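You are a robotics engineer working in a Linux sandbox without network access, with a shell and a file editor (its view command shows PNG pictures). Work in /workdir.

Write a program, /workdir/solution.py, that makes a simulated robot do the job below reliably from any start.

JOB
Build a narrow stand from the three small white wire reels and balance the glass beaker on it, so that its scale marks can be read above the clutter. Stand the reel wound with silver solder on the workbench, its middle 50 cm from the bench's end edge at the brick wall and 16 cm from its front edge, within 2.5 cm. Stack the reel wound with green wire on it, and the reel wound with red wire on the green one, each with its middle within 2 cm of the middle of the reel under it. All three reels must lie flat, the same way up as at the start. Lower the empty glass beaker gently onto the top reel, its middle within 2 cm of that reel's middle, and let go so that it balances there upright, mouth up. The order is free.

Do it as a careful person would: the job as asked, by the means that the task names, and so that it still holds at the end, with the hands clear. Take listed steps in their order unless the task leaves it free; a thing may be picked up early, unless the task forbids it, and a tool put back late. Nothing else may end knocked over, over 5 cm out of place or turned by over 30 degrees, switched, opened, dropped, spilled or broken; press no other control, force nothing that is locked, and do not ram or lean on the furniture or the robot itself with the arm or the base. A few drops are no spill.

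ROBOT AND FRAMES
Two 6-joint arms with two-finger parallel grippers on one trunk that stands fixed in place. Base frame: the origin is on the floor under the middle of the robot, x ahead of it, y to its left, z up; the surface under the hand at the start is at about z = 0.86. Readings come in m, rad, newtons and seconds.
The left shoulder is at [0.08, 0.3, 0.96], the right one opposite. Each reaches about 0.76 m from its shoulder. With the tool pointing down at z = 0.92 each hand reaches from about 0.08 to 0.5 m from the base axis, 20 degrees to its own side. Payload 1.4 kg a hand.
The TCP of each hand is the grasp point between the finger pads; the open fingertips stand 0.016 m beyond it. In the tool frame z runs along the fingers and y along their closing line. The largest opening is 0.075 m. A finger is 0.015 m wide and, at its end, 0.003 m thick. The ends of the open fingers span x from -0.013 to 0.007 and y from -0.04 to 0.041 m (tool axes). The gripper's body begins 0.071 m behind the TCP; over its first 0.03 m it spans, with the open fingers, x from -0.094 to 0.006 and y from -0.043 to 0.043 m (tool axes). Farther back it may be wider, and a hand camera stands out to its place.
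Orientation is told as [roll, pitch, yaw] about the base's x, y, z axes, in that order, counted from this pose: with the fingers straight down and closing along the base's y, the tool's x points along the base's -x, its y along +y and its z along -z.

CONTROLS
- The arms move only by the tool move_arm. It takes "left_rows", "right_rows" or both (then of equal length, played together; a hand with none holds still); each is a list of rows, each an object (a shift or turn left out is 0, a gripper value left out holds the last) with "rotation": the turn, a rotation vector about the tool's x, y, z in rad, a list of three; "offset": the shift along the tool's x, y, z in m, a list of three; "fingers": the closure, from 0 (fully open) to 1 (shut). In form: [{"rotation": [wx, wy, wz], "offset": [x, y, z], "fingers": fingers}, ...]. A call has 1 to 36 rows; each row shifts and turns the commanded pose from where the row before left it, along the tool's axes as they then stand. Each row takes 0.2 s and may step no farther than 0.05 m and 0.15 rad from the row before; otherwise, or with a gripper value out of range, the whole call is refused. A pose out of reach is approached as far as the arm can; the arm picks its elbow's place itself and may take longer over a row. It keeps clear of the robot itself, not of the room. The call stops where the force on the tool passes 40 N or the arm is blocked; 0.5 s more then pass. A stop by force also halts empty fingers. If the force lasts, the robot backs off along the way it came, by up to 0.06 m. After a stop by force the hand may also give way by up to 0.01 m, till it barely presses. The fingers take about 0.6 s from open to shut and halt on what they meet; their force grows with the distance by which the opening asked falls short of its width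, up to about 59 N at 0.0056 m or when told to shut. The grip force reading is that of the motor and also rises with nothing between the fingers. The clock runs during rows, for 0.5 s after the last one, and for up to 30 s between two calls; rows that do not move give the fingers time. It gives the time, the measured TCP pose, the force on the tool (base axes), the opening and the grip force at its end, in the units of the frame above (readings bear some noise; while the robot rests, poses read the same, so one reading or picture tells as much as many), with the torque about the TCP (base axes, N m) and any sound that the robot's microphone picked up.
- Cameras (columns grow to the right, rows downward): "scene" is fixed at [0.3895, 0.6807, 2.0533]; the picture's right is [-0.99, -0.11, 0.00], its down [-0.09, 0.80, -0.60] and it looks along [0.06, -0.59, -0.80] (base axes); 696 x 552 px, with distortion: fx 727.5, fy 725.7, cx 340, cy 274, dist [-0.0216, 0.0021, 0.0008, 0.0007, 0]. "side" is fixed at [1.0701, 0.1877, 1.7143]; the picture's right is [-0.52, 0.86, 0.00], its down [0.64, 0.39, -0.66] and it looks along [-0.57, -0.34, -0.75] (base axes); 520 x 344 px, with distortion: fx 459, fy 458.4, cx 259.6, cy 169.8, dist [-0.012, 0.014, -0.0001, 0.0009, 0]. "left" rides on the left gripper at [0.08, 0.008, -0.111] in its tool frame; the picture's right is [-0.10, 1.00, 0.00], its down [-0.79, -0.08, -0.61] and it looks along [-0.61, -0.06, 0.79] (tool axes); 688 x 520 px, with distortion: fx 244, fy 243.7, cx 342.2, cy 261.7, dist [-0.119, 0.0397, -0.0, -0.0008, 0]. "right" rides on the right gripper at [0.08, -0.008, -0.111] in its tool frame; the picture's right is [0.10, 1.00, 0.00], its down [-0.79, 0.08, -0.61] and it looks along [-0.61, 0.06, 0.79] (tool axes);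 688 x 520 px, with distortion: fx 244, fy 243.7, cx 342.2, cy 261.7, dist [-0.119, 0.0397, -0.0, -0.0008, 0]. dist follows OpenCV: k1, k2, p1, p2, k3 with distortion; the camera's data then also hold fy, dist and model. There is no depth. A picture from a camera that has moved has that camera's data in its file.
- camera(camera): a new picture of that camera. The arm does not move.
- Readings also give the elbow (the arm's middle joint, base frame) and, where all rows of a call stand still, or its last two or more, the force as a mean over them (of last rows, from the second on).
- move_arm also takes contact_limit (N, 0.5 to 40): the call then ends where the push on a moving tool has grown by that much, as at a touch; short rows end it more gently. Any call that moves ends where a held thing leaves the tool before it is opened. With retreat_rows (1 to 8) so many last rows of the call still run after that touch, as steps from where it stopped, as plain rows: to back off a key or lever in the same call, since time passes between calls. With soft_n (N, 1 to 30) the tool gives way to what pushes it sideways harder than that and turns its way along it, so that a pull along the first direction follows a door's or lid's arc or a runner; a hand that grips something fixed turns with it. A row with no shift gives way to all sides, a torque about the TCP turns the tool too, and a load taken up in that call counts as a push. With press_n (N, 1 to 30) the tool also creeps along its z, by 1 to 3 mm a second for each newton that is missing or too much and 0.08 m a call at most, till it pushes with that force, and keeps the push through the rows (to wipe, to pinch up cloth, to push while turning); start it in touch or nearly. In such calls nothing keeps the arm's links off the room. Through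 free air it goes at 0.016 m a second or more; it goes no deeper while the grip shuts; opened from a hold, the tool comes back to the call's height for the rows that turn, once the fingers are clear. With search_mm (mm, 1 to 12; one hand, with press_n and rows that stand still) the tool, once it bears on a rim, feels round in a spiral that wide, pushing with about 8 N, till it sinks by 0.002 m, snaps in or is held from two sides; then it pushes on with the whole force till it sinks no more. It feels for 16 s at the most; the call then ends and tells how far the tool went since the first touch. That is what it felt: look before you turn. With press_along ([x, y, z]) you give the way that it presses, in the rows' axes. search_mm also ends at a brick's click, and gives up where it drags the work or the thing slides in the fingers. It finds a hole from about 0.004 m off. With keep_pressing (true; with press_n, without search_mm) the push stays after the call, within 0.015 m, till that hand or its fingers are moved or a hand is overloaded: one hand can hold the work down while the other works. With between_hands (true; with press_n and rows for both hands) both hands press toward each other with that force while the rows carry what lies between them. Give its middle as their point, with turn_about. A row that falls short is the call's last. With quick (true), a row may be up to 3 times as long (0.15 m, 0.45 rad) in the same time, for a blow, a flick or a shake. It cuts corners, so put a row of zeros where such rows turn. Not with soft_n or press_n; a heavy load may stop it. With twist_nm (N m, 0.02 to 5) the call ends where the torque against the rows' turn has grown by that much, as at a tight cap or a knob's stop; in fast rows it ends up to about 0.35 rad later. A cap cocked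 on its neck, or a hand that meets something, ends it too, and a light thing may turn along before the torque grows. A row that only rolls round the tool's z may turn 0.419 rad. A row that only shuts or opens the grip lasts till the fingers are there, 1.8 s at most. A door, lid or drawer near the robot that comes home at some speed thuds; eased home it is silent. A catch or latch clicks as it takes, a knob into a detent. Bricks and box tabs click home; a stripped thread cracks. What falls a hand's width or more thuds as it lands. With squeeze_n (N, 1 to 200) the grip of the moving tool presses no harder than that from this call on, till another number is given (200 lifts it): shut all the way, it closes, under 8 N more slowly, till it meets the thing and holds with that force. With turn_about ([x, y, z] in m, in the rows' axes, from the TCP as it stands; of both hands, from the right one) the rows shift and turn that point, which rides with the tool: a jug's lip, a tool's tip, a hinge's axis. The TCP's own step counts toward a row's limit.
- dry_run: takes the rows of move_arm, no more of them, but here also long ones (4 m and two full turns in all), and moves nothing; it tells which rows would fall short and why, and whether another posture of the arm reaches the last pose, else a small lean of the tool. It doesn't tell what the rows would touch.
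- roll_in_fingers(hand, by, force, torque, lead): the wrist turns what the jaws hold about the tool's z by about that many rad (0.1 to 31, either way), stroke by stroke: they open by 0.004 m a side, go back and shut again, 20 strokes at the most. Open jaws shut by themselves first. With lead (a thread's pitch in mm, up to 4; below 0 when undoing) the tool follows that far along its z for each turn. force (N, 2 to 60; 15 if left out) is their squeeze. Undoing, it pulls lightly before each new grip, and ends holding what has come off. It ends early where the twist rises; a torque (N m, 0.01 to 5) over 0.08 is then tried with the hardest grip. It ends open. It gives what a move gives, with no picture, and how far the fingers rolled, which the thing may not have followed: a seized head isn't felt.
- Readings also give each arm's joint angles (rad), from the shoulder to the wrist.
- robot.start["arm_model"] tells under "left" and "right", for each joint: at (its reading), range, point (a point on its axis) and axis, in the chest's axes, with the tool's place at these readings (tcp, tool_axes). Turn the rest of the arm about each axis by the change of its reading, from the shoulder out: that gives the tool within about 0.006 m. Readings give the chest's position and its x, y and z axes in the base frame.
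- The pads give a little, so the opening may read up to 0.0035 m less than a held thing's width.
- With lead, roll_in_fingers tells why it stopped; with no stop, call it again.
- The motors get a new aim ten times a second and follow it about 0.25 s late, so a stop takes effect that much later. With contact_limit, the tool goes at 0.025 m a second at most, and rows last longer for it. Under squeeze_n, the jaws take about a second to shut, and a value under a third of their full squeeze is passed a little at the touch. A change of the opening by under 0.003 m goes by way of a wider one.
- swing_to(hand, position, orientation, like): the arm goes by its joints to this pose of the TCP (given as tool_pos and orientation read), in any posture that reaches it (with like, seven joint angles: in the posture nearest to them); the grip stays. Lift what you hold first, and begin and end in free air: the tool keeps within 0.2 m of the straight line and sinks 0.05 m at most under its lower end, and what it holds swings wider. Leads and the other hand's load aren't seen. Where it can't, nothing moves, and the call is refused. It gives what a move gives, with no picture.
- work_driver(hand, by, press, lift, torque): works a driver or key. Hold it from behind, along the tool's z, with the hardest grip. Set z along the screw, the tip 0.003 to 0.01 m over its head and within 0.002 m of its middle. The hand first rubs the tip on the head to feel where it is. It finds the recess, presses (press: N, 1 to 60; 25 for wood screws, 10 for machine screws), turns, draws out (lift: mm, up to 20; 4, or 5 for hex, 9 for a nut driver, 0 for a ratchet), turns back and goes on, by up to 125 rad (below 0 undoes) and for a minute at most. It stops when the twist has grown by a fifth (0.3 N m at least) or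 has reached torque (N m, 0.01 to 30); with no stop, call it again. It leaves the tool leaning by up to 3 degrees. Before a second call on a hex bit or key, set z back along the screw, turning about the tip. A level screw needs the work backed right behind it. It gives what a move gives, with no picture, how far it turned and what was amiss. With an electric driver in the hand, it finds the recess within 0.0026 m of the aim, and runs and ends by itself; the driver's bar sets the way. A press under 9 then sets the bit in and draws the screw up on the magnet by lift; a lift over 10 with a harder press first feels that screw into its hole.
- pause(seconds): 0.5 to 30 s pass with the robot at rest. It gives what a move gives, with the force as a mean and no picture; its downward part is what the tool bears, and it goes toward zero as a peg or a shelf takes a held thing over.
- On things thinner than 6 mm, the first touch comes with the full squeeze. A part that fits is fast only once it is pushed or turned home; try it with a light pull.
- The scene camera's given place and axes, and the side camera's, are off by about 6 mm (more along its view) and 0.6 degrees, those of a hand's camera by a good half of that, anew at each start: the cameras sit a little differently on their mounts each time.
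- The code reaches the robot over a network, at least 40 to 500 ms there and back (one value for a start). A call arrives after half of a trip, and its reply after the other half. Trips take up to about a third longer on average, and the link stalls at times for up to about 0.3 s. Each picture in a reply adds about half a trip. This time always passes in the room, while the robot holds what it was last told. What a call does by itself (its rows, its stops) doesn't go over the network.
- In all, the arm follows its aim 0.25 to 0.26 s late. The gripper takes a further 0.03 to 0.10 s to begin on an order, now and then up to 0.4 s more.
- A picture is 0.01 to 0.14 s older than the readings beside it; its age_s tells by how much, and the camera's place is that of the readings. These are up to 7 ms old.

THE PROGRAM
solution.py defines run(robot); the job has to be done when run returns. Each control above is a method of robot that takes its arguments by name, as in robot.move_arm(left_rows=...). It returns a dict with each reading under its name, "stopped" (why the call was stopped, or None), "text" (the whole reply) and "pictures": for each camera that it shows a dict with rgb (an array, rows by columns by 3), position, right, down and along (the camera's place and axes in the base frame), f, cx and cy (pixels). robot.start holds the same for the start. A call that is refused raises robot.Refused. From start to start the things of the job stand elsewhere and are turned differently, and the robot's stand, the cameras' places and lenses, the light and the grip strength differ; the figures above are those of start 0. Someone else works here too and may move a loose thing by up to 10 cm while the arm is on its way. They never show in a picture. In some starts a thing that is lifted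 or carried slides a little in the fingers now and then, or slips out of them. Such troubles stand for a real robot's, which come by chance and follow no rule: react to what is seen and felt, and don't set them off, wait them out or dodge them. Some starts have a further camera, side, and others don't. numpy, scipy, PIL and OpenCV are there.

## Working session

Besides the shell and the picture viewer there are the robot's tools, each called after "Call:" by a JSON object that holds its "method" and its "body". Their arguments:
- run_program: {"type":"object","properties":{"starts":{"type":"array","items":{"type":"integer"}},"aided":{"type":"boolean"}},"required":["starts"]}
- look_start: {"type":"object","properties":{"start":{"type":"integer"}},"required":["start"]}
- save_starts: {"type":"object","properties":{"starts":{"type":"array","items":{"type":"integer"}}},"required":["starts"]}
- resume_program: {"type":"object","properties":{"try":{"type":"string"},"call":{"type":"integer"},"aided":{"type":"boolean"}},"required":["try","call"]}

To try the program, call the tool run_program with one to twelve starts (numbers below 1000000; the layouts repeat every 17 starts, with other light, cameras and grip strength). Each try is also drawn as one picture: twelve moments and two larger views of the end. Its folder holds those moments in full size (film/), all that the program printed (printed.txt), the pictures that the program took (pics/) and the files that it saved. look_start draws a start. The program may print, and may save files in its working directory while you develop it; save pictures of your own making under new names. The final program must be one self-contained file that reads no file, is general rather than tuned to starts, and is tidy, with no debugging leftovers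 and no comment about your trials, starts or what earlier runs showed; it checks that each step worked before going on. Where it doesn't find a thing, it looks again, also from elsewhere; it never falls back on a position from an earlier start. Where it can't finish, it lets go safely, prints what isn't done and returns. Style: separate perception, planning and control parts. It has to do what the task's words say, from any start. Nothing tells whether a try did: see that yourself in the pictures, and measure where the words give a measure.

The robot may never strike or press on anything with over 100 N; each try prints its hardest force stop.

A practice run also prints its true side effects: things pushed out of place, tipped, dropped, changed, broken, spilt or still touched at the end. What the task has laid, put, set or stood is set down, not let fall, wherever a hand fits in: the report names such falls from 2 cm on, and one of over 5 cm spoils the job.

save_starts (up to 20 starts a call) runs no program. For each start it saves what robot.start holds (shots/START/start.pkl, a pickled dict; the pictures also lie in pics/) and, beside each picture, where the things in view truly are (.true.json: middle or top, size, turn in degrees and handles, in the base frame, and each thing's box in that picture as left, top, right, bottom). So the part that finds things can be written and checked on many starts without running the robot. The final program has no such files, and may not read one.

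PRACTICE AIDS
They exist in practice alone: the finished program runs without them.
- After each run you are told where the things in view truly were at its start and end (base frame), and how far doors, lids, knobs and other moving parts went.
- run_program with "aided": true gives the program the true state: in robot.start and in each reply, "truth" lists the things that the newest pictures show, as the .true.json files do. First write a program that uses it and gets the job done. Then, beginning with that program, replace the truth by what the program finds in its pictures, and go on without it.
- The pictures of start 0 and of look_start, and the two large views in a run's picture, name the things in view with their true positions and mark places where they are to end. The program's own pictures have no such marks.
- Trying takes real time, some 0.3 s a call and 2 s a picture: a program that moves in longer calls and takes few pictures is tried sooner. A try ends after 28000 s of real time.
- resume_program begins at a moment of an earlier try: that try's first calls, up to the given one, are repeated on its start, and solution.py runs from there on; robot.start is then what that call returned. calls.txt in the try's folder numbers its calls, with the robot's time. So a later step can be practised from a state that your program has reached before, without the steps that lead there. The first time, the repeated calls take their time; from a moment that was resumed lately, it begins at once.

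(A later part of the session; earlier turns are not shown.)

```bash
cd /workdir && cat src/00_head.py src/10_view.py src/11_bench.py src/12_things.py
```

```text
"""Stack three wire reels at a marked-off spot of the bench and stand the beaker on them.

Perception  finds the bench's edges and fits outlines of the reels and the beaker to pictures.
Planning    chooses hand, tool lean and a low, clear way over the bench for each carry.
Control     steers the soft arms by their readings and by what the hand cameras see.
Job         strings the carries together and checks each of them.
"""
from collections import Counter
from contextlib import suppress
from dataclasses import dataclass
from functools import cached_property

import cv2
import numpy as np
from scipy import ndimage, sparse
from scipy.optimize import least_squares
from scipy.sparse.csgraph import dijkstra
from scipy.spatial.transform import Rotation

BENCH_Z = 0.86
FROM_END_EDGE = 0.50
FROM_FRONT_EDGE = 0.16

UP = np.array([0.0, 0.0, 1.0])
TOOL_DOWN = np.diag([-1.0, 1.0, -1.0])


@dataclass(frozen=True)
class Thing:
    """A round thing, and the share of its outline that a hand's camera usually sees at least."""
    name: str
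    radius: float
    height: float
    is_reel: bool = True
    good_match: float = 0.6


REEL_RADIUS, REEL_HEIGHT, WINDING_RADIUS, FLANGE = 0.026, 0.028, 0.0207, 0.002
SOLDER = Thing("solder reel", REEL_RADIUS, REEL_HEIGHT)
GREEN = Thing("green reel", REEL_RADIUS, REEL_HEIGHT)
RED = Thing("red reel", REEL_RADIUS, REEL_HEIGHT)
BEAKER = Thing("beaker", radius=0.0345, height=0.095, is_reel=False, good_match=0.48)
STACK = (SOLDER, GREEN, RED, BEAKER)


class Failure(Exception):
    """A step did not work."""


def unit(v):
    return v / np.linalg.norm(v, axis=-1, keepdims=True)


def flat(v):
    """The level part of a vector."""
    return np.array([v[0], v[1], 0.0])


def on_bench(xy, height=0.0):
    xy = np.asarray(xy, float)[..., :2]
    return np.concatenate([xy, np.full(xy.shape[:-1] + (1,), BENCH_Z + height)], axis=-1)


def apart(a, b):
    """Level distance of two points."""
    return float(np.hypot(a[0] - b[0], a[1] - b[1]))


def turn(vector):
    return Rotation.from_rotvec(vector).as_matrix()


def mesh(*axes):
    return np.stack(np.meshgrid(*axes, indexing="ij"), axis=-1)


# --------------------------------------------------------------------------------------------
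# Perception
# --------------------------------------------------------------------------------------------

def sample(image, pixels, outside=0.0):
    """Interpolated image values at an array of (column, row) places."""
    places = pixels.reshape(-1, 2).astype(np.float32)
    padded = np.zeros((-(-len(places) // 1024) * 1024, 2), np.float32)
    padded[:len(places)] = places
    values = cv2.remap(image, padded.reshape(-1, 1024, 2), None, cv2.INTER_LINEAR,
                       borderValue=(outside,) * 4)
    values = values.reshape((len(padded),) + image.shape[2:])[:len(places)]
    return values.reshape(pixels.shape[:-1] + image.shape[2:])


def ramp(values, low, high):
    return np.clip((values - low) / (high - low), 0, 1).astype(np.float32)


def disc(size):
    return cv2.getStructuringElement(cv2.MORPH_ELLIPSE, (size, size))


class View:
    """A picture, its camera and the cues that are read from it."""

    def __init__(self, picture):
        self.rgb = np.asarray(picture["rgb"], np.float32)
        self.origin = np.array(picture["position"], float)
        axes = np.array([picture["right"], picture["down"], picture["along"]], float).T
        self.axes = Rotation.from_matrix(axes).as_matrix()
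        self.focal = np.array([picture["f"], picture.get("fy", picture["f"])])
        self.centre = np.array([picture["cx"], picture["cy"]])
        self.distortion = np.array(picture.get("dist", np.zeros(5)), float)

    def correct(self, shift, rotation):
        """Shift and turn the camera from where it was said to be."""
        self.origin, self.axes = self.origin + shift, rotation @ self.axes
        return self

    def project(self, points):
        return self.pixels((points - self.origin) @ self.axes)

    def pixels(self, local):
        """Pixels of points in the camera's axes; what lies behind it lands far outside."""
        depth = np.maximum(local[..., 2], 1e-3)
        x, y = np.clip(local[..., 0] / depth, -4, 4), np.clip(local[..., 1] / depth, -4, 4)
        k1, k2, p1, p2, k3 = self.distortion
        r2 = x * x + y * y
        gain = 1 + r2 * (k1 + r2 * (k2 + r2 * k3)) + 2 * (p1 * y + p2 * x)
        return np.stack([x * gain + p2 * r2, y * gain + p1 * r2], -1) * self.focal + self.centre

    def pixels_of(self, length, points):
        """How large a length appears at the distance of points."""
        return self.focal[0] * length / np.linalg.norm(points - self.origin, axis=-1)

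    def shows(self, pixels, margin=1):
        size = np.array(self.rgb.shape[1::-1])
        return np.all((pixels >= margin) & (pixels <= size - 1 - margin), axis=-1)

    @cached_property
    def colour(self):
        """The picture scaled so that the white bench top is about (1, 1, 1)."""
        pixels = self.project(on_bench(mesh(np.arange(0.4, 0.8, 0.005),
                                            np.arange(-0.5, 0.4, 0.005))))
        seen = sample(self.rgb, pixels)[self.shows(pixels)]
        if len(seen) < 100:
            seen = self.rgb.reshape(-1, 3)
        low, high = np.percentile(seen.min(axis=1), [55, 90])
        white = seen[(seen.min(axis=1) >= low) & (seen.min(axis=1) <= high)].mean(axis=0)
        return self.rgb / np.maximum(white, 1)

    @cached_property
    def grey(self):
        return cv2.GaussianBlur(cv2.cvtColor(self.colour, cv2.COLOR_RGB2GRAY), (0, 0), 0.6)

    @cached_property
    def darkness(self):
        """How much darker than its white surroundings each pixel is."""
        around = cv2.morphologyEx(self.grey, cv2.MORPH_CLOSE, np.ones((61, 61), np.uint8))
        return 1 - self.grey / np.maximum(around, 0.05)

    @cached_property
    def lines(self):
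        """Thin dark lines, as glass shows them."""
        around = cv2.morphologyEx(self.grey, cv2.MORPH_CLOSE, disc(7))
        return ramp(1 - self.grey / np.maximum(around, 0.2), 0.03, 0.25) * ramp(around, 0.25, 0.4)

    @cached_property
    def grain(self):
        """The doubled angle of the edges' normals, as a vector that is short at faint edges."""
        dy, dx = np.gradient(np.log(self.grey + 0.2))
        squares = cv2.GaussianBlur(np.dstack([dx * dx - dy * dy, 2 * dx * dy, dx * dx + dy * dy]),
                                   (0, 0), 0.8)
        return squares[..., :2] / (squares[..., 2:] + 1e-4)

    @cached_property
    def tint(self):
        """By how much red, green and blue each stand out over the other two."""
        colour = cv2.GaussianBlur(self.colour, (0, 0), 0.7)
        others = np.maximum(np.roll(colour, 1, axis=2), np.roll(colour, 2, axis=2))
        return (colour - others) / (colour.max(axis=2, keepdims=True) + 0.08)

    @cached_property
    def whiteness(self):
        colour = cv2.GaussianBlur(self.colour, (0, 0), 0.7)
        saturation = 1 - colour.min(axis=2) / np.maximum(colour.max(axis=2), 0.05)
        return ramp(self.grey, 0.3, 0.55) * ramp(saturation, 0.35, 0.18)


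PLAN_STEP = 0.002
PLAN_X = np.arange(0.1, 1.1, PLAN_STEP)
PLAN_Y = np.arange(-1.0, 0.7, PLAN_STEP)


@dataclass
class Bench:
    """The bench top's front corner at the wall and the ways of its edges from there."""
    corner: np.ndarray
    inward: np.ndarray
    along: np.ndarray

    @property
    def goal(self):
        return on_bench(self.corner + FROM_FRONT_EDGE * self.inward + FROM_END_EDGE * self.along)

    def margin(self, xy):
        """How far inside the two edges points lie."""
        return np.minimum((xy - self.corner) @ self.inward, (xy - self.corner) @ self.along)


def plan_of(view, image, height=0.0):
    """An image of the view, redrawn from above in a plane over the bench; NaN where unseen."""
    return sample(image, view.project(on_bench(mesh(PLAN_X, PLAN_Y), height)), outside=np.nan)


def border_points(grey, white, axis):
    """Places where, going up an axis of the plan, dark ground gives way to a wide white top."""
    def mean_over(image, first, last):
        return np.mean([np.roll(image, -k, axis) for k in range(first, last + 1)], axis=0)

    slope = np.nan_to_num(np.gradient(grey, axis=axis))
    steepest = slope >= ndimage.maximum_filter1d(slope, 9, axis=axis)
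    step = mean_over(grey, -5, -2) < 0.72 * mean_over(grey, 2, 5)
    cells = np.argwhere(steepest & step & (mean_over(white, 2, 16) > 0.85))
    before, at, after = (np.roll(slope, k, axis)[tuple(cells.T)] for k in (1, 0, -1))
    cells = cells.astype(float)
    cells[:, axis] += 0.5 * (after - before) / np.maximum(2 * at - before - after, 1e-6)
    return cells * PLAN_STEP + [PLAN_X[0], PLAN_Y[0]]


def outer_edge(points, top, angles):
    """The points on the straight edge that has the most support and the least top beyond it."""
    bins = np.arange(-1.5, 1.5, PLAN_STEP)
    best_score, best = 0.0, None
    for angle in angles:
        normal = np.array([np.cos(angle), np.sin(angle)])
        support = np.convolve(np.histogram(points @ normal, bins)[0], [0.7, 1, 0.7], "same")
        covered = np.cumsum(np.histogram(top @ normal, bins)[0])
        beyond = (np.roll(covered, 3) - np.roll(covered, 103)) / 100
        score = np.where(support >= 25, support - 1.5 * beyond, 0)
        if score.max() > best_score:
            offset = bins[score.argmax()] + PLAN_STEP / 2
            best_score, best = score.max(), points[np.abs(points @ normal - offset) < 0.003]
    return best


def line_way(points, like):
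    """The direction of the line through points, of the two the one nearer to a given one."""
    way = np.linalg.svd(points - points.mean(axis=0), full_matrices=False)[2][0]
    return way * np.sign(way @ like)


def find_edges(view):
    """Points on the bench's front edge and on its end edge; None for an edge that isn't seen."""
    grey = plan_of(view, view.grey)
    white = np.nan_to_num(plan_of(view, view.whiteness)) * (grey > 0.58)
    labels, count = ndimage.label((white > 0.5) & (np.hypot(*np.gradient(grey)) < 0.03))
    bright = ndimage.mean(grey > 0.85, labels, np.arange(count + 1)) > 0.1
    white *= ndimage.binary_dilation(bright[labels] & (labels > 0), iterations=4)
    top = mesh(PLAN_X, PLAN_Y)[white > 0.5]
    angles = np.radians(np.arange(-20, 20, 0.25))
    front = outer_edge(border_points(grey, white, 0), top[::4], angles)
    if front is None:
        return None, None
    along = line_way(front, [0, 1])
    inward = np.array([along[1], -along[0]])
    edge = front.mean(axis=0) @ inward
    points = border_points(grey, white, 1)
    angles = np.arctan2(along[1], along[0]) + np.radians(np.arange(-2, 2.1, 0.25))
    end = outer_edge(points[points @ inward > edge], top[top @ inward > edge], angles)
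    return front, end


def bench_from(front, end):
    """The square corner that fits points on the two edges, best where the goal is measured from."""
    along = line_way(front, [0, 1])
    inward = np.array([along[1], -along[0]])
    edge = front.mean(axis=0) @ inward
    weights = 1 / (0.1 + np.abs(end @ inward - edge - FROM_FRONT_EDGE)) ** 2
    return Bench(edge * inward + np.average(end @ along, weights=weights) * along, inward, along)


# The kinds of edge that make up an outline.
STEP, DARK_INSIDE, DARK_LINE, LINE = range(4)
LEAST_LIKENESS, LEAST_MATCH = 0.1, 0.45

# How freely a fit may move a thing toward the eye, across and up (m), and tilt it both ways (rad).
STANDING = (0.05, 0.05, 0.012, 0.03, 0.03)
LEVEL = (0.05, 0.05, 1e-4, 1e-3, 1e-3)
HELD = (0.01, 1e-4, 0.01, 0.03, 0.01)
FROZEN = (1e-6,) * 5


@dataclass
class Sighting:
    """The middle of a thing's foot, its axis, and the share of its outline that was seen."""
    foot: np.ndarray
    axis: np.ndarray
    match: float


def facing(feet, axis, eye):
    """Frames (axes in rows) of round things: toward the eye, across, and up their axis."""
    toward = eye - feet
    toward = unit(toward - (toward @ axis)[..., None] * axis)
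    return np.stack([toward, np.cross(axis, toward), np.broadcast_to(axis, toward.shape)], -2)


def ring(radius, height, degrees):
    radius, height, angle = np.broadcast_arrays(radius, height, np.radians(degrees))
    return np.stack([radius * np.cos(angle), radius * np.sin(angle), height], -1)


def likeness(view, thing, feet, axis):
    """How much the picture looks like the thing standing at each of many places (at most 1)."""
    frames = facing(feet, axis, view.origin)
    eye = np.einsum("nij,nj->ni", frames, view.origin - feet)
    to_camera = (frames @ view.axes).astype(np.float32)
    origins = ((feet - view.origin) @ view.axes).astype(np.float32)[:, None]

    def read(image, points, outside=0.0):
        return sample(image, view.pixels(points.astype(np.float32) @ to_camera + origins), outside)

    around = np.arange(0, 360, 10.0)
    if not thing.is_reel:
        lines = cv2.GaussianBlur(cv2.dilate(view.lines, disc(3)), (0, 0), 1.0)
        graze = np.degrees(np.arccos(np.minimum(thing.radius / eye[:, :1], 1)))
        sides, heights = graze * np.repeat([-1, 1], 8), np.tile(np.linspace(0.01, 0.08, 8), 2)
        rim, wide, narrow = (read(lines, ring(thing.radius + grow, thing.height, around))
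                             for grow in (0.001, 0.010, -0.008))
        wall, beside = (read(lines, ring(thing.radius + grow, heights, sides))
                        for grow in (0.0, 0.008))
        clear = ramp(read(view.darkness, ring(0.02, thing.height, around[::3])), 0.6, 0.35)
        return ((0.7 * (rim - 0.35 * (wide + narrow)).mean(1) + 0.3 * (wall - beside).mean(1))
                * (0.5 + 0.5 * clear.mean(1)))

    angles = np.linspace(-66, 66, 12)
    slope = np.maximum(eye[:, 2:] - thing.height, 0) / np.maximum(eye[:, :1] - thing.radius, 1e-3)
    across, toward = (WINDING_RADIUS * f(np.radians(angles)) for f in (np.sin, np.cos))
    eaves = np.sqrt(thing.radius ** 2 - across ** 2) - toward
    bare = np.maximum(thing.height - 2 * FLANGE - eaves * slope, 0)
    if thing is SOLDER:
        wire = ramp(view.darkness, 0.15, 0.45) * ramp(view.tint[..., 0], 0.3, 0.15)
        wire *= ramp(view.tint[..., 1], 0.07, 0.02)
        weights = bare * (0.15 + np.abs(across) / WINDING_RADIUS)
    else:
        wire = ramp(view.tint[..., 0 if thing is RED else 1], 0.02, 0.2 if thing is RED else 0.12)
        wire *= ramp(view.darkness, 0.15, 0.4)
        weights = bare
    band = np.mean([read(wire, ring(WINDING_RADIUS, FLANGE + share * bare, angles))
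                    for share in (0.25, 0.5, 0.75)], axis=0)
    band = (band * weights).sum(1) / np.maximum(weights.sum(1), 0.03)
    pale = view.whiteness * ramp(view.darkness, 0.45, 0.25) * (1 - wire)
    lid = np.concatenate([ring(0.021, thing.height, around[::2]),
                          ring(0.009, thing.height, around[::6])])
    skirt = np.concatenate([ring(0.028, 0.0, np.linspace(-80, 80, 9)),
                            ring(0.027, 0.012, [-85, 85]), ring(0.027, 0.006, [-85, 85])])
    inner, outer = (read(view.grey, ring(thing.radius + grow, thing.height, around[::2]))
                    for grow in (-0.003, 0.003))
    rim = ramp(np.abs(inner - outer) / np.maximum(inner, 0.3), 0.01, 0.07).mean(1)
    return (np.sqrt(band) * (0.4 + 0.6 * rim) * read(pale, lid).mean(1) ** 3
            * (1 - read(wire, skirt, 0.5).mean(1)) ** 2)


def hidden_by(points, eye, radius, low, high):
    """Whether an upright solid cylinder stands between points and the eye."""
    rays = eye - points
    rise = np.where(np.abs(rays[:, 2]) < 1e-6, 1e-6, rays[:, 2])
    ends = np.clip(np.sort([(low - points[:, 2]) / rise, (high - points[:, 2]) / rise], 0), 0, 1)
    nearest = -(points[:, :2] * rays[:, :2]).sum(1) / (rays[:, :2] ** 2).sum(1)
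    passing = points[:, :2] + np.clip(nearest, *ends)[:, None] * rays[:, :2]
    return (ends[1] > ends[0] + 1e-6) & (np.linalg.norm(passing, axis=1) < radius)


def outline(thing, eye, plain):
    """The visible outline in the thing's facing frame.

    A plain reel has its top in view; a plain beaker stands on the bench itself.
    It gives points, the outline's way at each, the kind of edge, a weight and the usual contrast.
    """
    def arc(radius, height, first, last, count, *edge):
        angles = np.linspace(first, last, count)
        return ring(radius, height, angles), ring(1.0, 0.0, angles + 90), *edge

    def sides(radius, low, high, count, *edge):
        sign = np.repeat([-1.0, 1.0], count)
        graze = np.degrees(np.arccos(min(radius / eye[0], 1)))
        heights = np.tile(np.linspace(low, high, count), 2)
        return ring(radius, heights, sign * graze), sign[:, None] * UP, *edge

    def under_lid(piece):
        shown = ~hidden_by(piece[0], eye, thing.radius + 0.001, eaves, thing.height)
        return piece[0][shown], piece[1][shown], *piece[2:]

    eaves = thing.height - FLANGE
    if thing.is_reel:
        pieces = [arc(thing.radius, eaves, -42, 42, 18, STEP, 1.0, 0.2),
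                  under_lid(sides(WINDING_RADIUS, 0.005, eaves - 0.003, 12, DARK_INSIDE, 1.0, 0.2)),
                  under_lid(arc(WINDING_RADIUS, FLANGE, -70, 70, 22, STEP, 1.0, 0.2)),
                  under_lid(arc(thing.radius, FLANGE / 4, -85, 85, 24, DARK_LINE, 0.4, 0.032))]
        if plain:
            pieces.append(arc(thing.radius, thing.height, 75, 285, 32, STEP, 0.4, 0.032))
    else:
        slope = (eye[2] - thing.height) / eye[0]
        rim = (DARK_LINE, 1.0, 0.08) if slope > 0.3 and plain else (LINE, 0.5, 0.1)
        base = (DARK_LINE, 0.6, 0.05) if slope > 0.05 or plain else (DARK_LINE, 1.8, 0.3)
        pieces = [arc(thing.radius + 0.0005, 0.094, 0, 354, 60, *rim),
                  sides(thing.radius, 0.006, 0.045, 18, DARK_INSIDE, 1.0, 0.06),
                  sides(thing.radius, 0.048, 0.085, 12, STEP, 0.5, 0.06),
                  arc(thing.radius - 0.0015, 0.003, -70, 70, 24, *base)]
        if plain:
            pieces.append(arc(thing.radius - 0.0056, 0.0025, 70, 290, 28, DARK_INSIDE, 0.8, 0.06))
    points, ways, *edges = zip(*pieces)
    counts = [len(piece) for piece in points]
    edges = [np.repeat(edge, counts) for edge in edges]
    return np.concatenate(points), np.concatenate(ways), *edges


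def nearest_edges(view, pixels, normals, kinds, reach, length):
    """For outline pixels: how far along their normals the likeliest edge is, and how clear."""
    shifts = np.arange(-reach - 3, reach + 3.1, 0.25)
    lines = pixels[:, None] + shifts[:, None] * normals[:, None]
    sideways = (normals[:, ::-1] * [-1, 1])[:, None]
    profile = np.mean([sample(view.grey, lines + k * length * sideways, np.nan)
                       for k in (-1, -0.5, 0, 0.5, 1)], axis=0)
    level = np.maximum(ndimage.maximum_filter1d(np.nan_to_num(profile), 17, axis=1), 0.35)
    rise = (np.roll(profile, -5, 1) - np.roll(profile, 5, 1)) / level
    flanks = 1.5 * (np.array([np.roll(profile, -9, 1), np.roll(profile, 9, 1)]) - profile) / level
    dip, ridge = flanks.min(axis=0), -flanks.max(axis=0)
    by_kind = [np.abs(rise), rise, dip, np.maximum(dip, ridge)]
    answer = np.nan_to_num(np.choose(kinds[:, None], by_kind))
    peaks = (answer >= np.roll(answer, 1, 1)) & (answer >= np.roll(answer, -1, 1))
    clear = np.where(peaks & (np.abs(shifts) <= reach), np.maximum(answer, 0), 0)
    best = (np.sqrt(clear) * np.exp(-0.5 * (shifts / reach) ** 2)).argmax(axis=1)
    return shifts[best], clear[np.arange(len(best)), best]


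def snap_outline(view, thing, foot, axis, loose, plain=True, nudge=(0.0, 0.0, 0.0)):
    """Draw the thing's outline onto the picture's edges, starting a nudge away from a pose."""
    frame = facing(foot, axis, view.origin)
    stiffness = np.array(loose) ** -2.0

    def pose(change):
        return foot + change[:3] @ frame, unit(axis + change[3:] @ frame[:2])

    def drawn(change, points):
        place, upward = pose(change)
        return view.project(place + points @ facing(place, upward, view.origin))

    change = np.append(frame @ nudge, [0.0, 0.0])
    size = view.pixels_of(thing.radius, foot + nudge)
    for share in (0.12, 0.09, 0.06, 0.04, 0.04):
        place, upward = pose(change)
        eye = facing(place, upward, view.origin) @ (view.origin - place)
        points, ways, kinds, weights, contrasts = outline(thing, eye, plain)
        pixels = drawn(change, points)
        normals = unit(drawn(change, points + 1e-4 * ways) - pixels + 1e-9)[:, ::-1] * [-1, 1]
        shifts, clear = nearest_edges(view, pixels, normals, kinds, max(share * size, 2), size / 20)
        seen = ramp(clear / contrasts, 0.1 if thing.is_reel else 0.25, 1)
        slopes = np.stack([((drawn(change + step, points) - pixels) * normals).sum(1) / 1e-5
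                           for step in np.eye(5) * 1e-5], axis=1)
        gaps = shifts
        for slack in (share * size, 1.0, 0.7, 0.7):
            trusted = slopes.T * weights * seen / (1 + (gaps / slack) ** 2)
            step = np.linalg.solve(trusted @ slopes + np.diag(stiffness),
                                   trusted @ shifts - stiffness * change)
            gaps = shifts - slopes @ step
        change = change + step
    weights = weights * np.where(view.shows(pixels, 4), 1, 0.3)
    match = np.average(seen * ramp(np.abs(gaps), 1.2 + size / 40, 0.4), weights=weights)
    return Sighting(*pose(change), float(match))


def alignment(view, thing, foot, axis, plain, shifts):
    """How well the picture's edges run along the outline, for each of many shifts of the thing."""
    frame = facing(foot, axis, view.origin)
    points, ways, _, weights, _ = outline(thing, frame @ (view.origin - foot), plain)
    points = foot + points @ frame
    x, y = unit(view.project(points + 1e-4 * ways @ frame) - view.project(points) + 1e-9).T
    wanted = np.stack([y * y - x * x, -2 * x * y], -1) * weights[:, None] / weights.sum()
    local = np.float32((points - view.origin) @ view.axes) + np.float32(shifts @ view.axes)[:, None]
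    return np.einsum("npk,pk->n", sample(view.grain, view.pixels(local)), wanted)


def peaks(scores, places, spacing, count):
    """The indices of the best scores whose places lie some way apart."""
    scores = scores.copy()
    for _ in range(count):
        best = scores.argmax()
        if np.isfinite(scores[best]):
            yield best
        scores[np.linalg.norm(places - places[best], axis=1) < spacing[best]] = -np.inf


def sight_shifts(view, foot, spread):
    """Shifts that fill a disc across the line of sight, at several depths."""
    ray = foot - view.origin
    across = unit(np.cross(ray, UP))
    step = 2.5 * np.linalg.norm(ray) / view.focal[0]
    shifts = scatter(spread, step=step) @ [across, np.cross(unit(ray), across), ray]
    scales = np.exp(np.linspace(-0.2, 0.2, 11))[:, None, None]
    return (scales * (ray + shifts) - ray).reshape(-1, 3)


def fit_outline(view, thing, foot, axis, loose, shifts, plain=True):
    """The best fit of the thing's outline, from a pose and from the likeliest of many shifts."""
    def strain(shift):
        return 0.03 * (shift[..., 2] / loose[2]) ** 2 * (loose is STANDING)

    scores = alignment(view, thing, foot, axis, plain, shifts) - strain(shifts)
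    sizes = view.pixels_of(thing.radius, foot + shifts)
    looks = np.column_stack([view.project(foot + shifts), 2 * sizes])
    likeliest = peaks(scores, looks, 2 + sizes / 15, 8)
    return max((snap_outline(view, thing, foot, axis, loose, plain, start)
                for start in (np.zeros(3), *shifts[list(likeliest)])),
               key=lambda fit: (is_sighted(view, thing, fit), fit.match - strain(fit.foot - foot)))


def reel_by_winding(view, sighting):
    """Which reel the colour of a sighted reel's winding tells."""
    frame = facing(sighting.foot, sighting.axis, view.origin)
    points = ring(WINDING_RADIUS, np.linspace(0.003, 0.025, 23)[:, None], np.linspace(-60, 60, 21))
    points = points.reshape(-1, 3)
    bare = ~hidden_by(points, frame @ (view.origin - sighting.foot), REEL_RADIUS + 0.001,
                      REEL_HEIGHT - FLANGE, REEL_HEIGHT)
    red, green, _ = bare @ sample(view.colour, view.project(sighting.foot + points @ frame))
    redness = (red - green) / max(red + green, 1e-6)
    return RED if redness > 0.13 else GREEN if redness < -0.04 else SOLDER


def is_sighted(view, thing, sighting):
    return sighting.match >= LEAST_MATCH and thing in (BEAKER, reel_by_winding(view, sighting))


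def level_sighting(view, thing, foot):
    """The foot of a stacked thing whose height is known, or None."""
    sighting = fit_outline(view, thing, foot, UP, LEVEL, scatter(0.024, step=0.002), plain=False)
    return sighting.foot if is_sighted(view, thing, sighting) else None


def find_thing(view, thing, feet, loose, tries=4):
    """Scored sightings of the thing upright near the likeliest of many places, the best first."""
    level = feet[:, 2].mean()
    feet = feet[view.shows(view.project(feet + UP * thing.height), 5)]
    if not len(feet):
        return []
    scores = np.concatenate([likeness(view, thing, part, UP)
                             for part in np.array_split(feet, len(feet) // 8000 + 1)])
    scores[scores < LEAST_LIKENESS] = -np.inf
    found = []
    for best in peaks(scores, view.project(feet), view.pixels_of(thing.radius / 2, feet), tries):
        ray = feet[best] - view.origin
        foot = view.origin + ray * (level - view.origin[2]) / ray[2]
        shifts = scatter(0.012, step=0.002) if loose is LEVEL else sight_shifts(view, foot, 0.014)
        sighting = fit_outline(view, thing, foot, UP, loose, shifts)
        score = likeness(view, thing, sighting.foot[None], sighting.axis)[0]
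        if score >= LEAST_LIKENESS and is_sighted(view, thing, sighting):
            found.append((score * sighting.match ** 2, sighting))
    return sorted(found, key=lambda pair: -pair[0])


def scatter(spread, lifts=(0.0,), step=0.003):
    """Shifts that fill a level disc, at each of some heights."""
    steps = step * np.arange(-int(spread / step), int(spread / step) + 1)
    shifts = mesh(steps, steps, np.array(lifts)).reshape(-1, 3)
    return shifts[np.hypot(shifts[:, 0], shifts[:, 1]) <= spread + 1e-6]


FINGERTIPS = np.array([[0.0033, -0.0394, 0.0155], [0.0033, 0.0386, 0.0155]])
FINGER_MIDDLES = np.array([[0.0, -0.043, -0.02], [0.0, 0.043, -0.02]])


def find_fingertip(grey, tip, middle):
    """The pixel of a dark finger's tip near where it should be; None unless it stands out."""
    pixels = mesh(np.arange(grey.shape[0]), np.arange(grey.shape[1]))[..., ::-1]
    labels = ndimage.label(grey < 0.42)[0]
    votes = np.bincount(labels[np.linalg.norm(pixels - middle, axis=-1) < 12], minlength=2)
    near = np.linalg.norm(pixels - tip, axis=-1) < 40
    finger = pixels[near & (labels == votes[1:].argmax() + 1)]
    if not len(finger):
        return None
    ahead = finger @ unit(tip - middle)
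    found = finger[ahead > ahead.max() - 3].mean(axis=0)
    around = grey[np.linalg.norm(pixels - found, axis=-1) < 10]
    pointed = 0.12 < np.mean(around < 0.42) and np.mean(around < 0.6) < 0.41
    return found if pointed and np.linalg.norm(found - tip) < 22 else None


def lens_shift(view, grey, position, rotation):
    """How far a hand's camera sits from its given place (tool axes), by the open fingertips."""
    def drawn(points):
        return view.project(position + points @ rotation.T)

    tips = [find_fingertip(grey, *pair) for pair in zip(drawn(FINGERTIPS), drawn(FINGER_MIDDLES))]
    if any(tip is None for tip in tips):
        return None
    fit = least_squares(lambda shift: (drawn(FINGERTIPS - shift) - tips).ravel(), np.zeros(3))
    return fit.x if np.abs(fit.fun).max() < 2 else None
```

```bash
cd /workdir && cat src/13_fixed.py src/20_reach.py src/21_routes.py
```

```text
WORK_AREA = on_bench(mesh(np.arange(0.28, 0.82, 0.003), np.arange(-0.6, 0.46, 0.003)))


class FixedCamera:
    """A camera of the room, whose given pose is refined by things that the hands have found."""

    def __init__(self, robot, name):
        self.robot, self.name = robot, name
        self.shift, self.rotation = np.zeros(3), np.eye(3)
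        self.view = self.bench = None

    def refresh(self):
        picture = self.robot.camera(camera=self.name)["pictures"][self.name]
        self.view = View(picture).correct(self.shift, self.rotation)

    def candidates(self, thing):
        return find_thing(self.view, thing, WORK_AREA.reshape(-1, 3), LEVEL)

    def spot(self, thing, foot, spread):
        """Where this camera sees a thing that stands near the given place, or None."""
        found = find_thing(self.view, thing, foot + scatter(spread), LEVEL, tries=2)
        return found[0][1].foot if found else None

    def register(self, feet):
        """Fit the camera's pose to the things' places and a square corner; find the bench."""
        front, end = find_edges(self.view)
        pairs = [(self.spot(thing, foot, 0.06), foot) for thing, foot in feet.items()]
        pairs = np.array([pair for pair in pairs if pair[0] is not None]).reshape(-1, 2, 3)

        def moved(change, points):
            rays = (points - self.view.origin) @ turn(change[3:]).T
            origin = self.view.origin + change[:3]
            return (origin + rays * ((points[:, 2:] - origin[2]) / rays[:, 2:]))[:, :2]

        def misfit(change):
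            misses = moved(change, pairs[:, 0]) - pairs[:, 1, :2]
            errors = [change[:3] @ self.view.axes / [0.006, 0.006, 0.012], change[3:] / 0.0105,
                      2 * np.arcsinh(misses.ravel() / 0.028)]
            if end is not None:
                skew = (line_way(moved(change, on_bench(front)), [0, 1])
                        @ line_way(moved(change, on_bench(end)), [1, 0]))
                errors.append([skew / (0.001 + 0.0006 / np.ptp(end[:, 0]))])
            return np.concatenate(errors)

        change = least_squares(misfit, np.zeros(6), x_scale=0.01).x
        if end is not None:
            self.bench = bench_from(moved(change, on_bench(front)), moved(change, on_bench(end)))
        self.shift, self.rotation = self.shift + change[:3], turn(change[3:]) @ self.rotation
        self.view.correct(change[:3], turn(change[3:]))

    def clutter(self, feet):
        """A plan mask of what is not bare bench, the job's things aside."""
        grey = np.nan_to_num(plan_of(self.view, self.view.grey))
        around = cv2.morphologyEx(grey, cv2.MORPH_CLOSE, np.ones((111, 111), np.uint8))
        taken = (grey < 0.72 * around) | ~(plan_of(self.view, self.view.whiteness) > 0.5)
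        own = np.zeros(self.view.grey.shape, np.float32)
        for thing, foot in feet.items():
            hull = foot + ring(thing.radius + 0.014, [[0.0], [thing.height]], np.arange(0, 360, 20))
            pixels = self.view.project(hull.reshape(-1, 3)).astype(np.int32)
            cv2.fillConvexPoly(own, cv2.convexHull(pixels), 1.0)
        return ndimage.binary_opening(taken & ~(plan_of(self.view, own) > 0.5))

    def vice(self):
        """A plan mask of the vice: what is large, tall and blue."""
        blue = ndimage.binary_opening(self.view.tint[..., 2] > 0.17)
        blue = ndimage.binary_closing(blue, iterations=5).astype(np.float32)
        tall = np.all([plan_of(self.view, blue, height) > 0.5 for height in (0.01, 0.07)], axis=0)
        labels = ndimage.label(tall)[0]
        large = np.bincount(labels.ravel()) * PLAN_STEP ** 2 > 0.002
        return large[labels] & (labels > 0)


# --------------------------------------------------------------------------------------------
# Planning
# --------------------------------------------------------------------------------------------

ARM_BASES = {"left": np.array([0.06, 0.3, 0.96]), "right": np.array([0.06, -0.3, 0.96])}
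SHOULDER, UPPER_ARM, FOREARM, WRIST_LINK = 0.02, 0.264, 0.252, 0.074
WRIST_IN_TOOL = np.array([-0.0437, 0.0, -0.1655])
EASY_SPAN, LONGEST_SPAN, SHARPEST_WRIST, SAG = 0.507, 0.516, 1.74, 0.035
FLATTEST_LEAN = np.radians(75)
SKEWS = np.radians(np.arange(-45, 46, 15))

# Balls (x, y, z in the tool frame, radius) that enclose the open fingers, the body and the camera.
GRIPPER = np.array([(x, side * y, z, radius) for side in (-1, 1) for x, y, z, radius in [
    (-0.003, 0.040, 0.008, 0.007), (-0.012, 0.046, -0.025, 0.014), (-0.012, 0.048, -0.06, 0.018),
    (-0.055, 0.048, -0.06, 0.018), (-0.02, 0.02, -0.095, 0.028), (-0.068, 0.02, -0.095, 0.03),
    (-0.044, 0.01, -0.16, 0.045), (0.04, 0.005, -0.125, 0.02), (0.088, 0.012, -0.122, 0.018)]])


def heading_of(side, position, skew=0.0):
    """The way in which the arm points to a place, turned by a skew."""
    offset = position - ARM_BASES[side]
    return np.arctan2(offset[..., 1], offset[..., 0]) + skew


def forward(heading):
    return np.stack([np.cos(heading), np.sin(heading), np.zeros_like(heading)], -1)


def tool_axes(heading, lean):
    """Axes (in columns) of a tool that leans toward a heading and closes along a level line."""
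    ahead, lean = forward(heading), np.asarray(lean)[..., None]
    along = np.sin(lean) * ahead - np.cos(lean) * UP
    across = np.broadcast_to(np.cross(UP, ahead), along.shape)
    return np.stack([np.cross(across, along), across, along], -1)


def span(side, position, axes):
    """The distance from shoulder to wrist at a pose, sag allowed for; inf if out of reach."""
    spans = []
    for lift in (0.0, SAG):
        wrist = position + lift * UP + axes @ WRIST_IN_TOOL - ARM_BASES[side]
        outward = unit(wrist * [1, 1, 0])
        pitch = np.arctan2(axes[..., 2, 2], (axes[..., 2] * outward).sum(-1))
        out = (wrist * outward).sum(-1) - SHOULDER - WRIST_LINK * np.cos(pitch)
        up = wrist[..., 2] - WRIST_LINK * np.sin(pitch)
        length = np.hypot(out, up)
        corner = (length ** 2 + FOREARM ** 2 - UPPER_ARM ** 2) / (2 * length * FOREARM)
        bend = np.arctan2(up, out) - np.arccos(np.clip(corner, -1, 1)) - pitch
        spans.append(np.where((length < LONGEST_SPAN) & (bend < SHARPEST_WRIST), length, np.inf))
    return np.maximum(*spans)


def easy_pose(side, position, heading, lean, back_cost=100.0):
    """The pose in free air that the arm reaches with the least change of lean and step back."""
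    choices = mesh(np.arange(0, 0.3, 0.01), np.radians(np.arange(-30, 61, 2)))
    backs, changes = choices.reshape(-1, 2).T
    places, axes = position - backs[:, None] * forward(heading), tool_axes(heading, lean + changes)
    reached = (span(side, places, axes) < EASY_SPAN) & (lean + changes < FLATTEST_LEAN)
    if not reached.any():
        raise Failure(f"the {side} hand does not reach {position.round(2)}")
    best = np.where(reached, back_cost * backs + changes ** 2, np.inf).argmin()
    return places[best], axes[best]


@dataclass(frozen=True)
class Grasp:
    """Which hand takes a thing across its middle, and how far the tool leans."""
    thing: Thing
    side: str
    lean: float

    @classmethod
    def all_for(cls, thing):
        leans = (26, 33, 40, 46, 51, 55) if thing.is_reel else (46, 52, 58, 63, 68, 74)
        return [cls(thing, side, np.radians(lean)) for side in ARM_BASES for lean in leans]

    @property
    def overlean(self):
        """By how much the tool lies flatter than is comfortable, to reach farther."""
        return max(self.lean - np.radians(46 if self.thing.is_reel else 68), 0)

    @property
    def height(self):
        """Of the TCP over the foot; it keeps fingertips and camera off the bench."""
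        usual = 0.021 if self.thing.is_reel else 0.058 + 0.03 * (self.lean - np.pi / 4)
        return usual + 0.055 * self.overlean

    @property
    def approach(self):
        """The stops on the way in, as (back, up) from the grasp pose."""
        if self.thing.is_reel:
            return (0.03, 0.085), (0.005, 0.035), (0.0, 0.0)
        return (0.06, 0.045), (0.055, 0.0), (0.03, 0.0), (0.0, 0.0)

    @property
    def awkwardness(self):
        best_lean = np.radians(37 if self.thing.is_reel else 54)
        return 2 * (self.lean - best_lean) ** 2 + 25 * self.overlean

    def pose(self, foot, skew, back=0.0, up=0.0):
        heading = heading_of(self.side, foot, skew)
        position = foot + (self.height + up) * UP - back * forward(heading)
        return position, tool_axes(heading, self.lean)


CARRY_GAP, STACK_GAP, STAND_OFF = 0.02, 0.028, 0.05
STACK_ZONE = 0.115
GRID_STEP = 0.02
CLUTTER_HEIGHT, VICE_HEIGHT = 0.03, 0.13
ROOM = 0.12
EXTRA_CARRY = 1.5


def is_raised(foot):
    return foot[..., 2] > BENCH_Z + 0.01


def plan_distance(mask):
    """The distance to the border of a mask of the plan, negative inside it."""
    if not mask.any():
        return np.ones(mask.shape)
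    outside, inside = ndimage.distance_transform_edt(~mask), ndimage.distance_transform_edt(mask)
    return (outside - inside) * PLAN_STEP


def plan_lookup(field, points):
    cells = np.round((points[..., :2] - [PLAN_X[0], PLAN_Y[0]]) / PLAN_STEP).astype(int)
    return field[tuple(np.moveaxis(np.clip(cells, 0, np.array(field.shape) - 1), -1, 0))]


def closeness(gaps, room):
    """0 for gaps that leave enough room, 1 at a touch, and more for an overlap."""
    return np.maximum(1 - gaps / room, 0)


class Surroundings:
    """What the hand and its load have to keep clear of.

    `setbacks` are the carries that have failed; `offsets` tell for each arm by how much its
    readings differ from the map, which adds to the reach that a place takes.
    """

    def __init__(self, bench, clutter, vice):
        self.bench, self.setbacks = bench, []
        self.offsets = {side: np.zeros(3) for side in ARM_BASES}
        on_top = bench.margin(mesh(PLAN_X, PLAN_Y)) > 0.03
        self.to_clutter, self.to_vice = plan_distance(clutter & on_top), plan_distance(vice)

    def crowding(self, feet, centres, radii=0.0, width=0.0):
        """The cost for balls (or level discs of a width) along the last axis; inf if they hit."""
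        def gap(distance, top):
            beside, over = distance - width, centres[..., 2] - top
            diagonal = (beside > 0) & (over > 0)
            gaps = np.where(diagonal, np.hypot(beside, over), np.maximum(beside, over))
            return (gaps - radii).min(axis=-1)

        things = [gap(np.linalg.norm(centres[..., :2] - foot[:2], axis=-1) - thing.radius,
                      foot[2] + thing.height) for thing, foot in feet.items()]
        things = np.min(things, axis=0) - 0.004
        vice = gap(plan_lookup(self.to_vice, centres), BENCH_Z + VICE_HEIGHT)
        clutter = gap(plan_lookup(self.to_clutter, centres), BENCH_Z + CLUTTER_HEIGHT)
        cost = (12 * closeness(things, 0.036) ** 3 + 12 * closeness(vice, 0.05)
                + 3 * closeness(clutter, 0.02))
        return np.where(things > 0, cost, np.inf)

    def hand_cost(self, feet, side, position, axes):
        centres = position[..., None, :] + GRIPPER[:, :3] @ np.swapaxes(axes, -1, -2)
        as_read = span(side, position + self.offsets[side], axes)
        longer = np.maximum(span(side, position, axes), np.minimum(as_read, LONGEST_SPAN + 0.004))
        stretch = np.maximum(longer - 0.48, 0) / (EASY_SPAN - 0.48)
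        return self.crowding(feet, centres, GRIPPER[:, 3]) + 3 * stretch ** 2 + stretch ** 8

    def load_cost(self, feet, thing, foot):
        margin = self.bench.margin(foot[..., :2]) - thing.radius
        crowding = self.crowding(feet, foot[..., None, :], width=thing.radius)
        return crowding + 8 * ramp(margin, 0.07, 0)

    def is_bare(self, places):
        """Whether a thing set down at places would be clear of clutter and the bench's edge."""
        clear = plan_lookup(self.to_clutter, places) > 0.045
        return clear & (self.bench.margin(places[..., :2]) > 0.07)

    def stop_cost(self, feet, grasp, foot):
        """For each skew, the cost of taking or leaving the thing at a place (or many places)."""
        foot = foot[..., None, :]
        costs = [self.hand_cost(feet, grasp.side, *grasp.pose(foot, SKEWS, *stop))
                 for stop in grasp.approach[1:]]
        cost = np.max(costs, axis=0) + self.load_cost(feet, grasp.thing, foot + CARRY_GAP * UP)
        awkwardness = grasp.awkwardness / 2 + 30 * grasp.overlean * is_raised(foot)
        return 0.1 * cost + 0.4 * SKEWS ** 2 + awkwardness + self.distrust(grasp, foot)

    def distrust(self, grasp, foot):
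        """For each skew, a cost for taking a thing much as it was taken in vain at that place."""
        cost = 0.0
        for failed in self.setbacks:
            if (failed.grasp.thing, failed.grasp.side) == (grasp.thing, grasp.side):
                skewed, leaned = SKEWS - failed.way[0].skew, grasp.lean - failed.grasp.lean
                there = np.linalg.norm(foot - failed.start, axis=-1) < 0.015
                cost = cost + 2 * there * np.exp(-(skewed / 0.35) ** 2 - (leaned / 0.25) ** 2)
        return cost


@dataclass
class Waypoint:
    """A place of the carried thing's foot; `haven` tells that it may be set down right below."""
    place: np.ndarray
    skew: float
    haven: bool = False


@dataclass
class Carry:
    """A grasp and the way between two resting places."""
    grasp: Grasp
    start: np.ndarray
    way: list
    end: np.ndarray
    cost: float


def above(foot):
    """Where a carried thing passes over a resting place."""
    return foot + (STACK_GAP if is_raised(foot) else CARRY_GAP) * UP


def arrival(grasp, foot):
    """Where a way ends; the beaker halts short of the stack, for the camera to see the top reel."""
    short = STAND_OFF if grasp.thing is BEAKER and is_raised(foot) else 0.0
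    return above(foot) - short * forward(heading_of(grasp.side, foot))


def legs_of(way):
    """The way cut into short legs that are either level or plumb."""
    legs = [[way[0]], []]
    for here, there in zip(way, way[1:]):
        rise = there.place[2] - here.place[2]
        if rise > 0.003:
            legs += [[Waypoint(here.place + rise * UP, here.skew)], [there]]
        elif rise < -0.003:
            legs += [[Waypoint(there.place - rise * UP, there.skew)], [there], []]
        elif len(legs[-1]) < 4:
            legs[-1].append(there)
        else:
            legs.append([there])
    return [leg for leg in legs if leg]


class Roadmap:
    """The ways over the bench for one grasp: just clear of the top, higher only by the stack."""

    def __init__(self, surroundings, feet, grasp, places, raised):
        self.surroundings, self.feet, self.grasp = surroundings, feet, grasp
        self.places = places + CARRY_GAP * UP
        for foot in raised:
            near = np.linalg.norm(places[..., :2] - foot[:2], axis=-1) < STACK_ZONE
            self.places[near, 2] = np.maximum(self.places[near, 2], above(foot)[2])
        held = self.places[..., None, :]
        self.cost = (1 + 20 * (held[..., 2] - BENCH_Z - CARRY_GAP) + 0.5 * SKEWS ** 2
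                     + surroundings.load_cost(feet, grasp.thing, held)
                     + surroundings.hand_cost(feet, grasp.side, *grasp.pose(held, SKEWS)))
        self.nodes = np.arange(self.cost.size).reshape(self.cost.shape)
        self.graph = self.links()

    def links(self):
        cells = np.argwhere(np.isfinite(self.cost))
        starts, ends, costs = [], [], []
        for step in ((1, 0, 0), (0, 1, 0), (1, 1, 0), (1, -1, 0), (0, 0, 1)):
            inside = cells[np.all((cells + step >= 0) & (cells + step < self.cost.shape), axis=1)]
            here, there = tuple(inside.T), tuple((inside + step).T)
            starts.append(self.nodes[here])
            ends.append(self.nodes[there])
            length = np.linalg.norm(step) * GRID_STEP
            costs.append(length * (self.cost[here] + self.cost[there]) / 2)
        starts, ends, costs = map(np.concatenate, (starts, ends, costs))
        free = np.isfinite(costs)
        return sparse.csr_matrix((costs[free], (starts[free], ends[free])), (self.cost.size,) * 2)

    def nodes_at(self, foot):
        distance = np.linalg.norm(self.places[..., :2] - foot[:2], axis=-1)
        return self.nodes[np.unravel_index(distance.argmin(), distance.shape)]

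    def flood(self, foot):
        """From a stop at a place: each node's cost and, for each first skew, its predecessors."""
        costs, before = dijkstra(self.graph, False, self.nodes_at(foot), return_predecessors=True)
        return costs + self.surroundings.stop_cost(self.feet, self.grasp, foot)[:, None], before

    def costs_to_bench(self, foot):
        """The cost of a carry between a place and each place of the bench."""
        return (self.flood(foot)[0].min(axis=0).reshape(self.cost.shape) + self.bench_stops).min(-1)

    @cached_property
    def bench_stops(self):
        return self.surroundings.stop_cost(self.feet, self.grasp, on_bench(self.places))

    def carry(self, start, end):
        costs, before = self.flood(start)
        last = self.nodes_at(arrival(self.grasp, end))
        costs = costs[:, last] + self.surroundings.stop_cost(self.feet, self.grasp, end)
        first, final = np.unravel_index(costs.argmin(), costs.shape)
        way, node = [Waypoint(arrival(self.grasp, end), SKEWS[final])], before[first, last[final]]
        while node >= 0:
            *cell, skew = np.unravel_index(node, self.cost.shape)
            place = self.places[tuple(cell)]
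            haven = self.cost.flat[node] < 1.4 and self.surroundings.is_bare(place)
            way.append(Waypoint(place, SKEWS[skew], haven))
            node = before[first, node]
        way.append(Waypoint(start + CARRY_GAP * UP, SKEWS[first], haven=True))
        return Carry(self.grasp, start, way[::-1], end, costs.min())


class Planner:
    """Plans the next carry of a thing on its way to a place."""

    def __init__(self, surroundings, feet, thing, end):
        self.surroundings, self.start, self.end = surroundings, feet[thing], end
        self.others = {other: foot for other, foot in feet.items() if other is not thing}
        grid = mesh(np.arange(0.3, 0.8, GRID_STEP), np.arange(-0.54, 0.44, GRID_STEP))
        self.places = on_bench(grid + self.start[:2] % GRID_STEP)
        self.maps = [Roadmap(surroundings, self.others, grasp, self.places, (self.start, end))
                     for grasp in Grasp.all_for(thing)]

    def carry_to(self, end):
        carries = [roadmap.carry(self.start, end) for roadmap in self.maps]
        return min(carries, key=lambda carry: carry.cost)

    def by_way_of_bench(self, avoided=()):
        """The first leg to the best place to change grasp or hand, and the cost of both legs."""
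        costs = sum(np.min([roadmap.costs_to_bench(foot) for roadmap in self.maps], axis=0)
                    for foot in (self.start, self.end))
        costs += 2 * ~self.surroundings.is_bare(self.places)
        feet = np.array([self.start, self.end, *self.others.values(), *avoided])
        nearest = np.linalg.norm(self.places[..., None, :2] - feet[:, :2], axis=-1).min(axis=-1)
        costs += 40 * np.maximum(ROOM - nearest, 0)
        return self.carry_to(self.places.reshape(-1, 3)[costs.argmin()]), costs.min()

    def onward(self):
        """The whole way if one grasp does well, else the first of two legs; and the full cost."""
        carry = self.carry_to(self.end)
        if carry.cost > EXTRA_CARRY:
            leg, both = self.by_way_of_bench()
            if both + EXTRA_CARRY < carry.cost:
                return leg, both + EXTRA_CARRY
        return carry, carry.cost


def plan_aside(surroundings, feet, thing, avoided=()):
    """A carry of a thing to a free place on the bench."""
    return Planner(surroundings, feet, thing, feet[thing]).by_way_of_bench(avoided)[0]


def plan_carry(surroundings, feet, thing, end, movable):
    """The next carry toward getting a thing to a place; it may first put another one aside."""
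    carry, cost = Planner(surroundings, feet, thing, end).onward()
    for blocker in movable:
        if cost > 2 * EXTRA_CARRY:
            leg = plan_aside(surroundings, feet, blocker, np.linspace(feet[thing], end, 12))
            _, after = Planner(surroundings, {**feet, blocker: leg.end}, thing, end).onward()
            if leg.cost + EXTRA_CARRY + after < cost:
                carry, cost = leg, leg.cost + EXTRA_CARRY + after
    return carry
```

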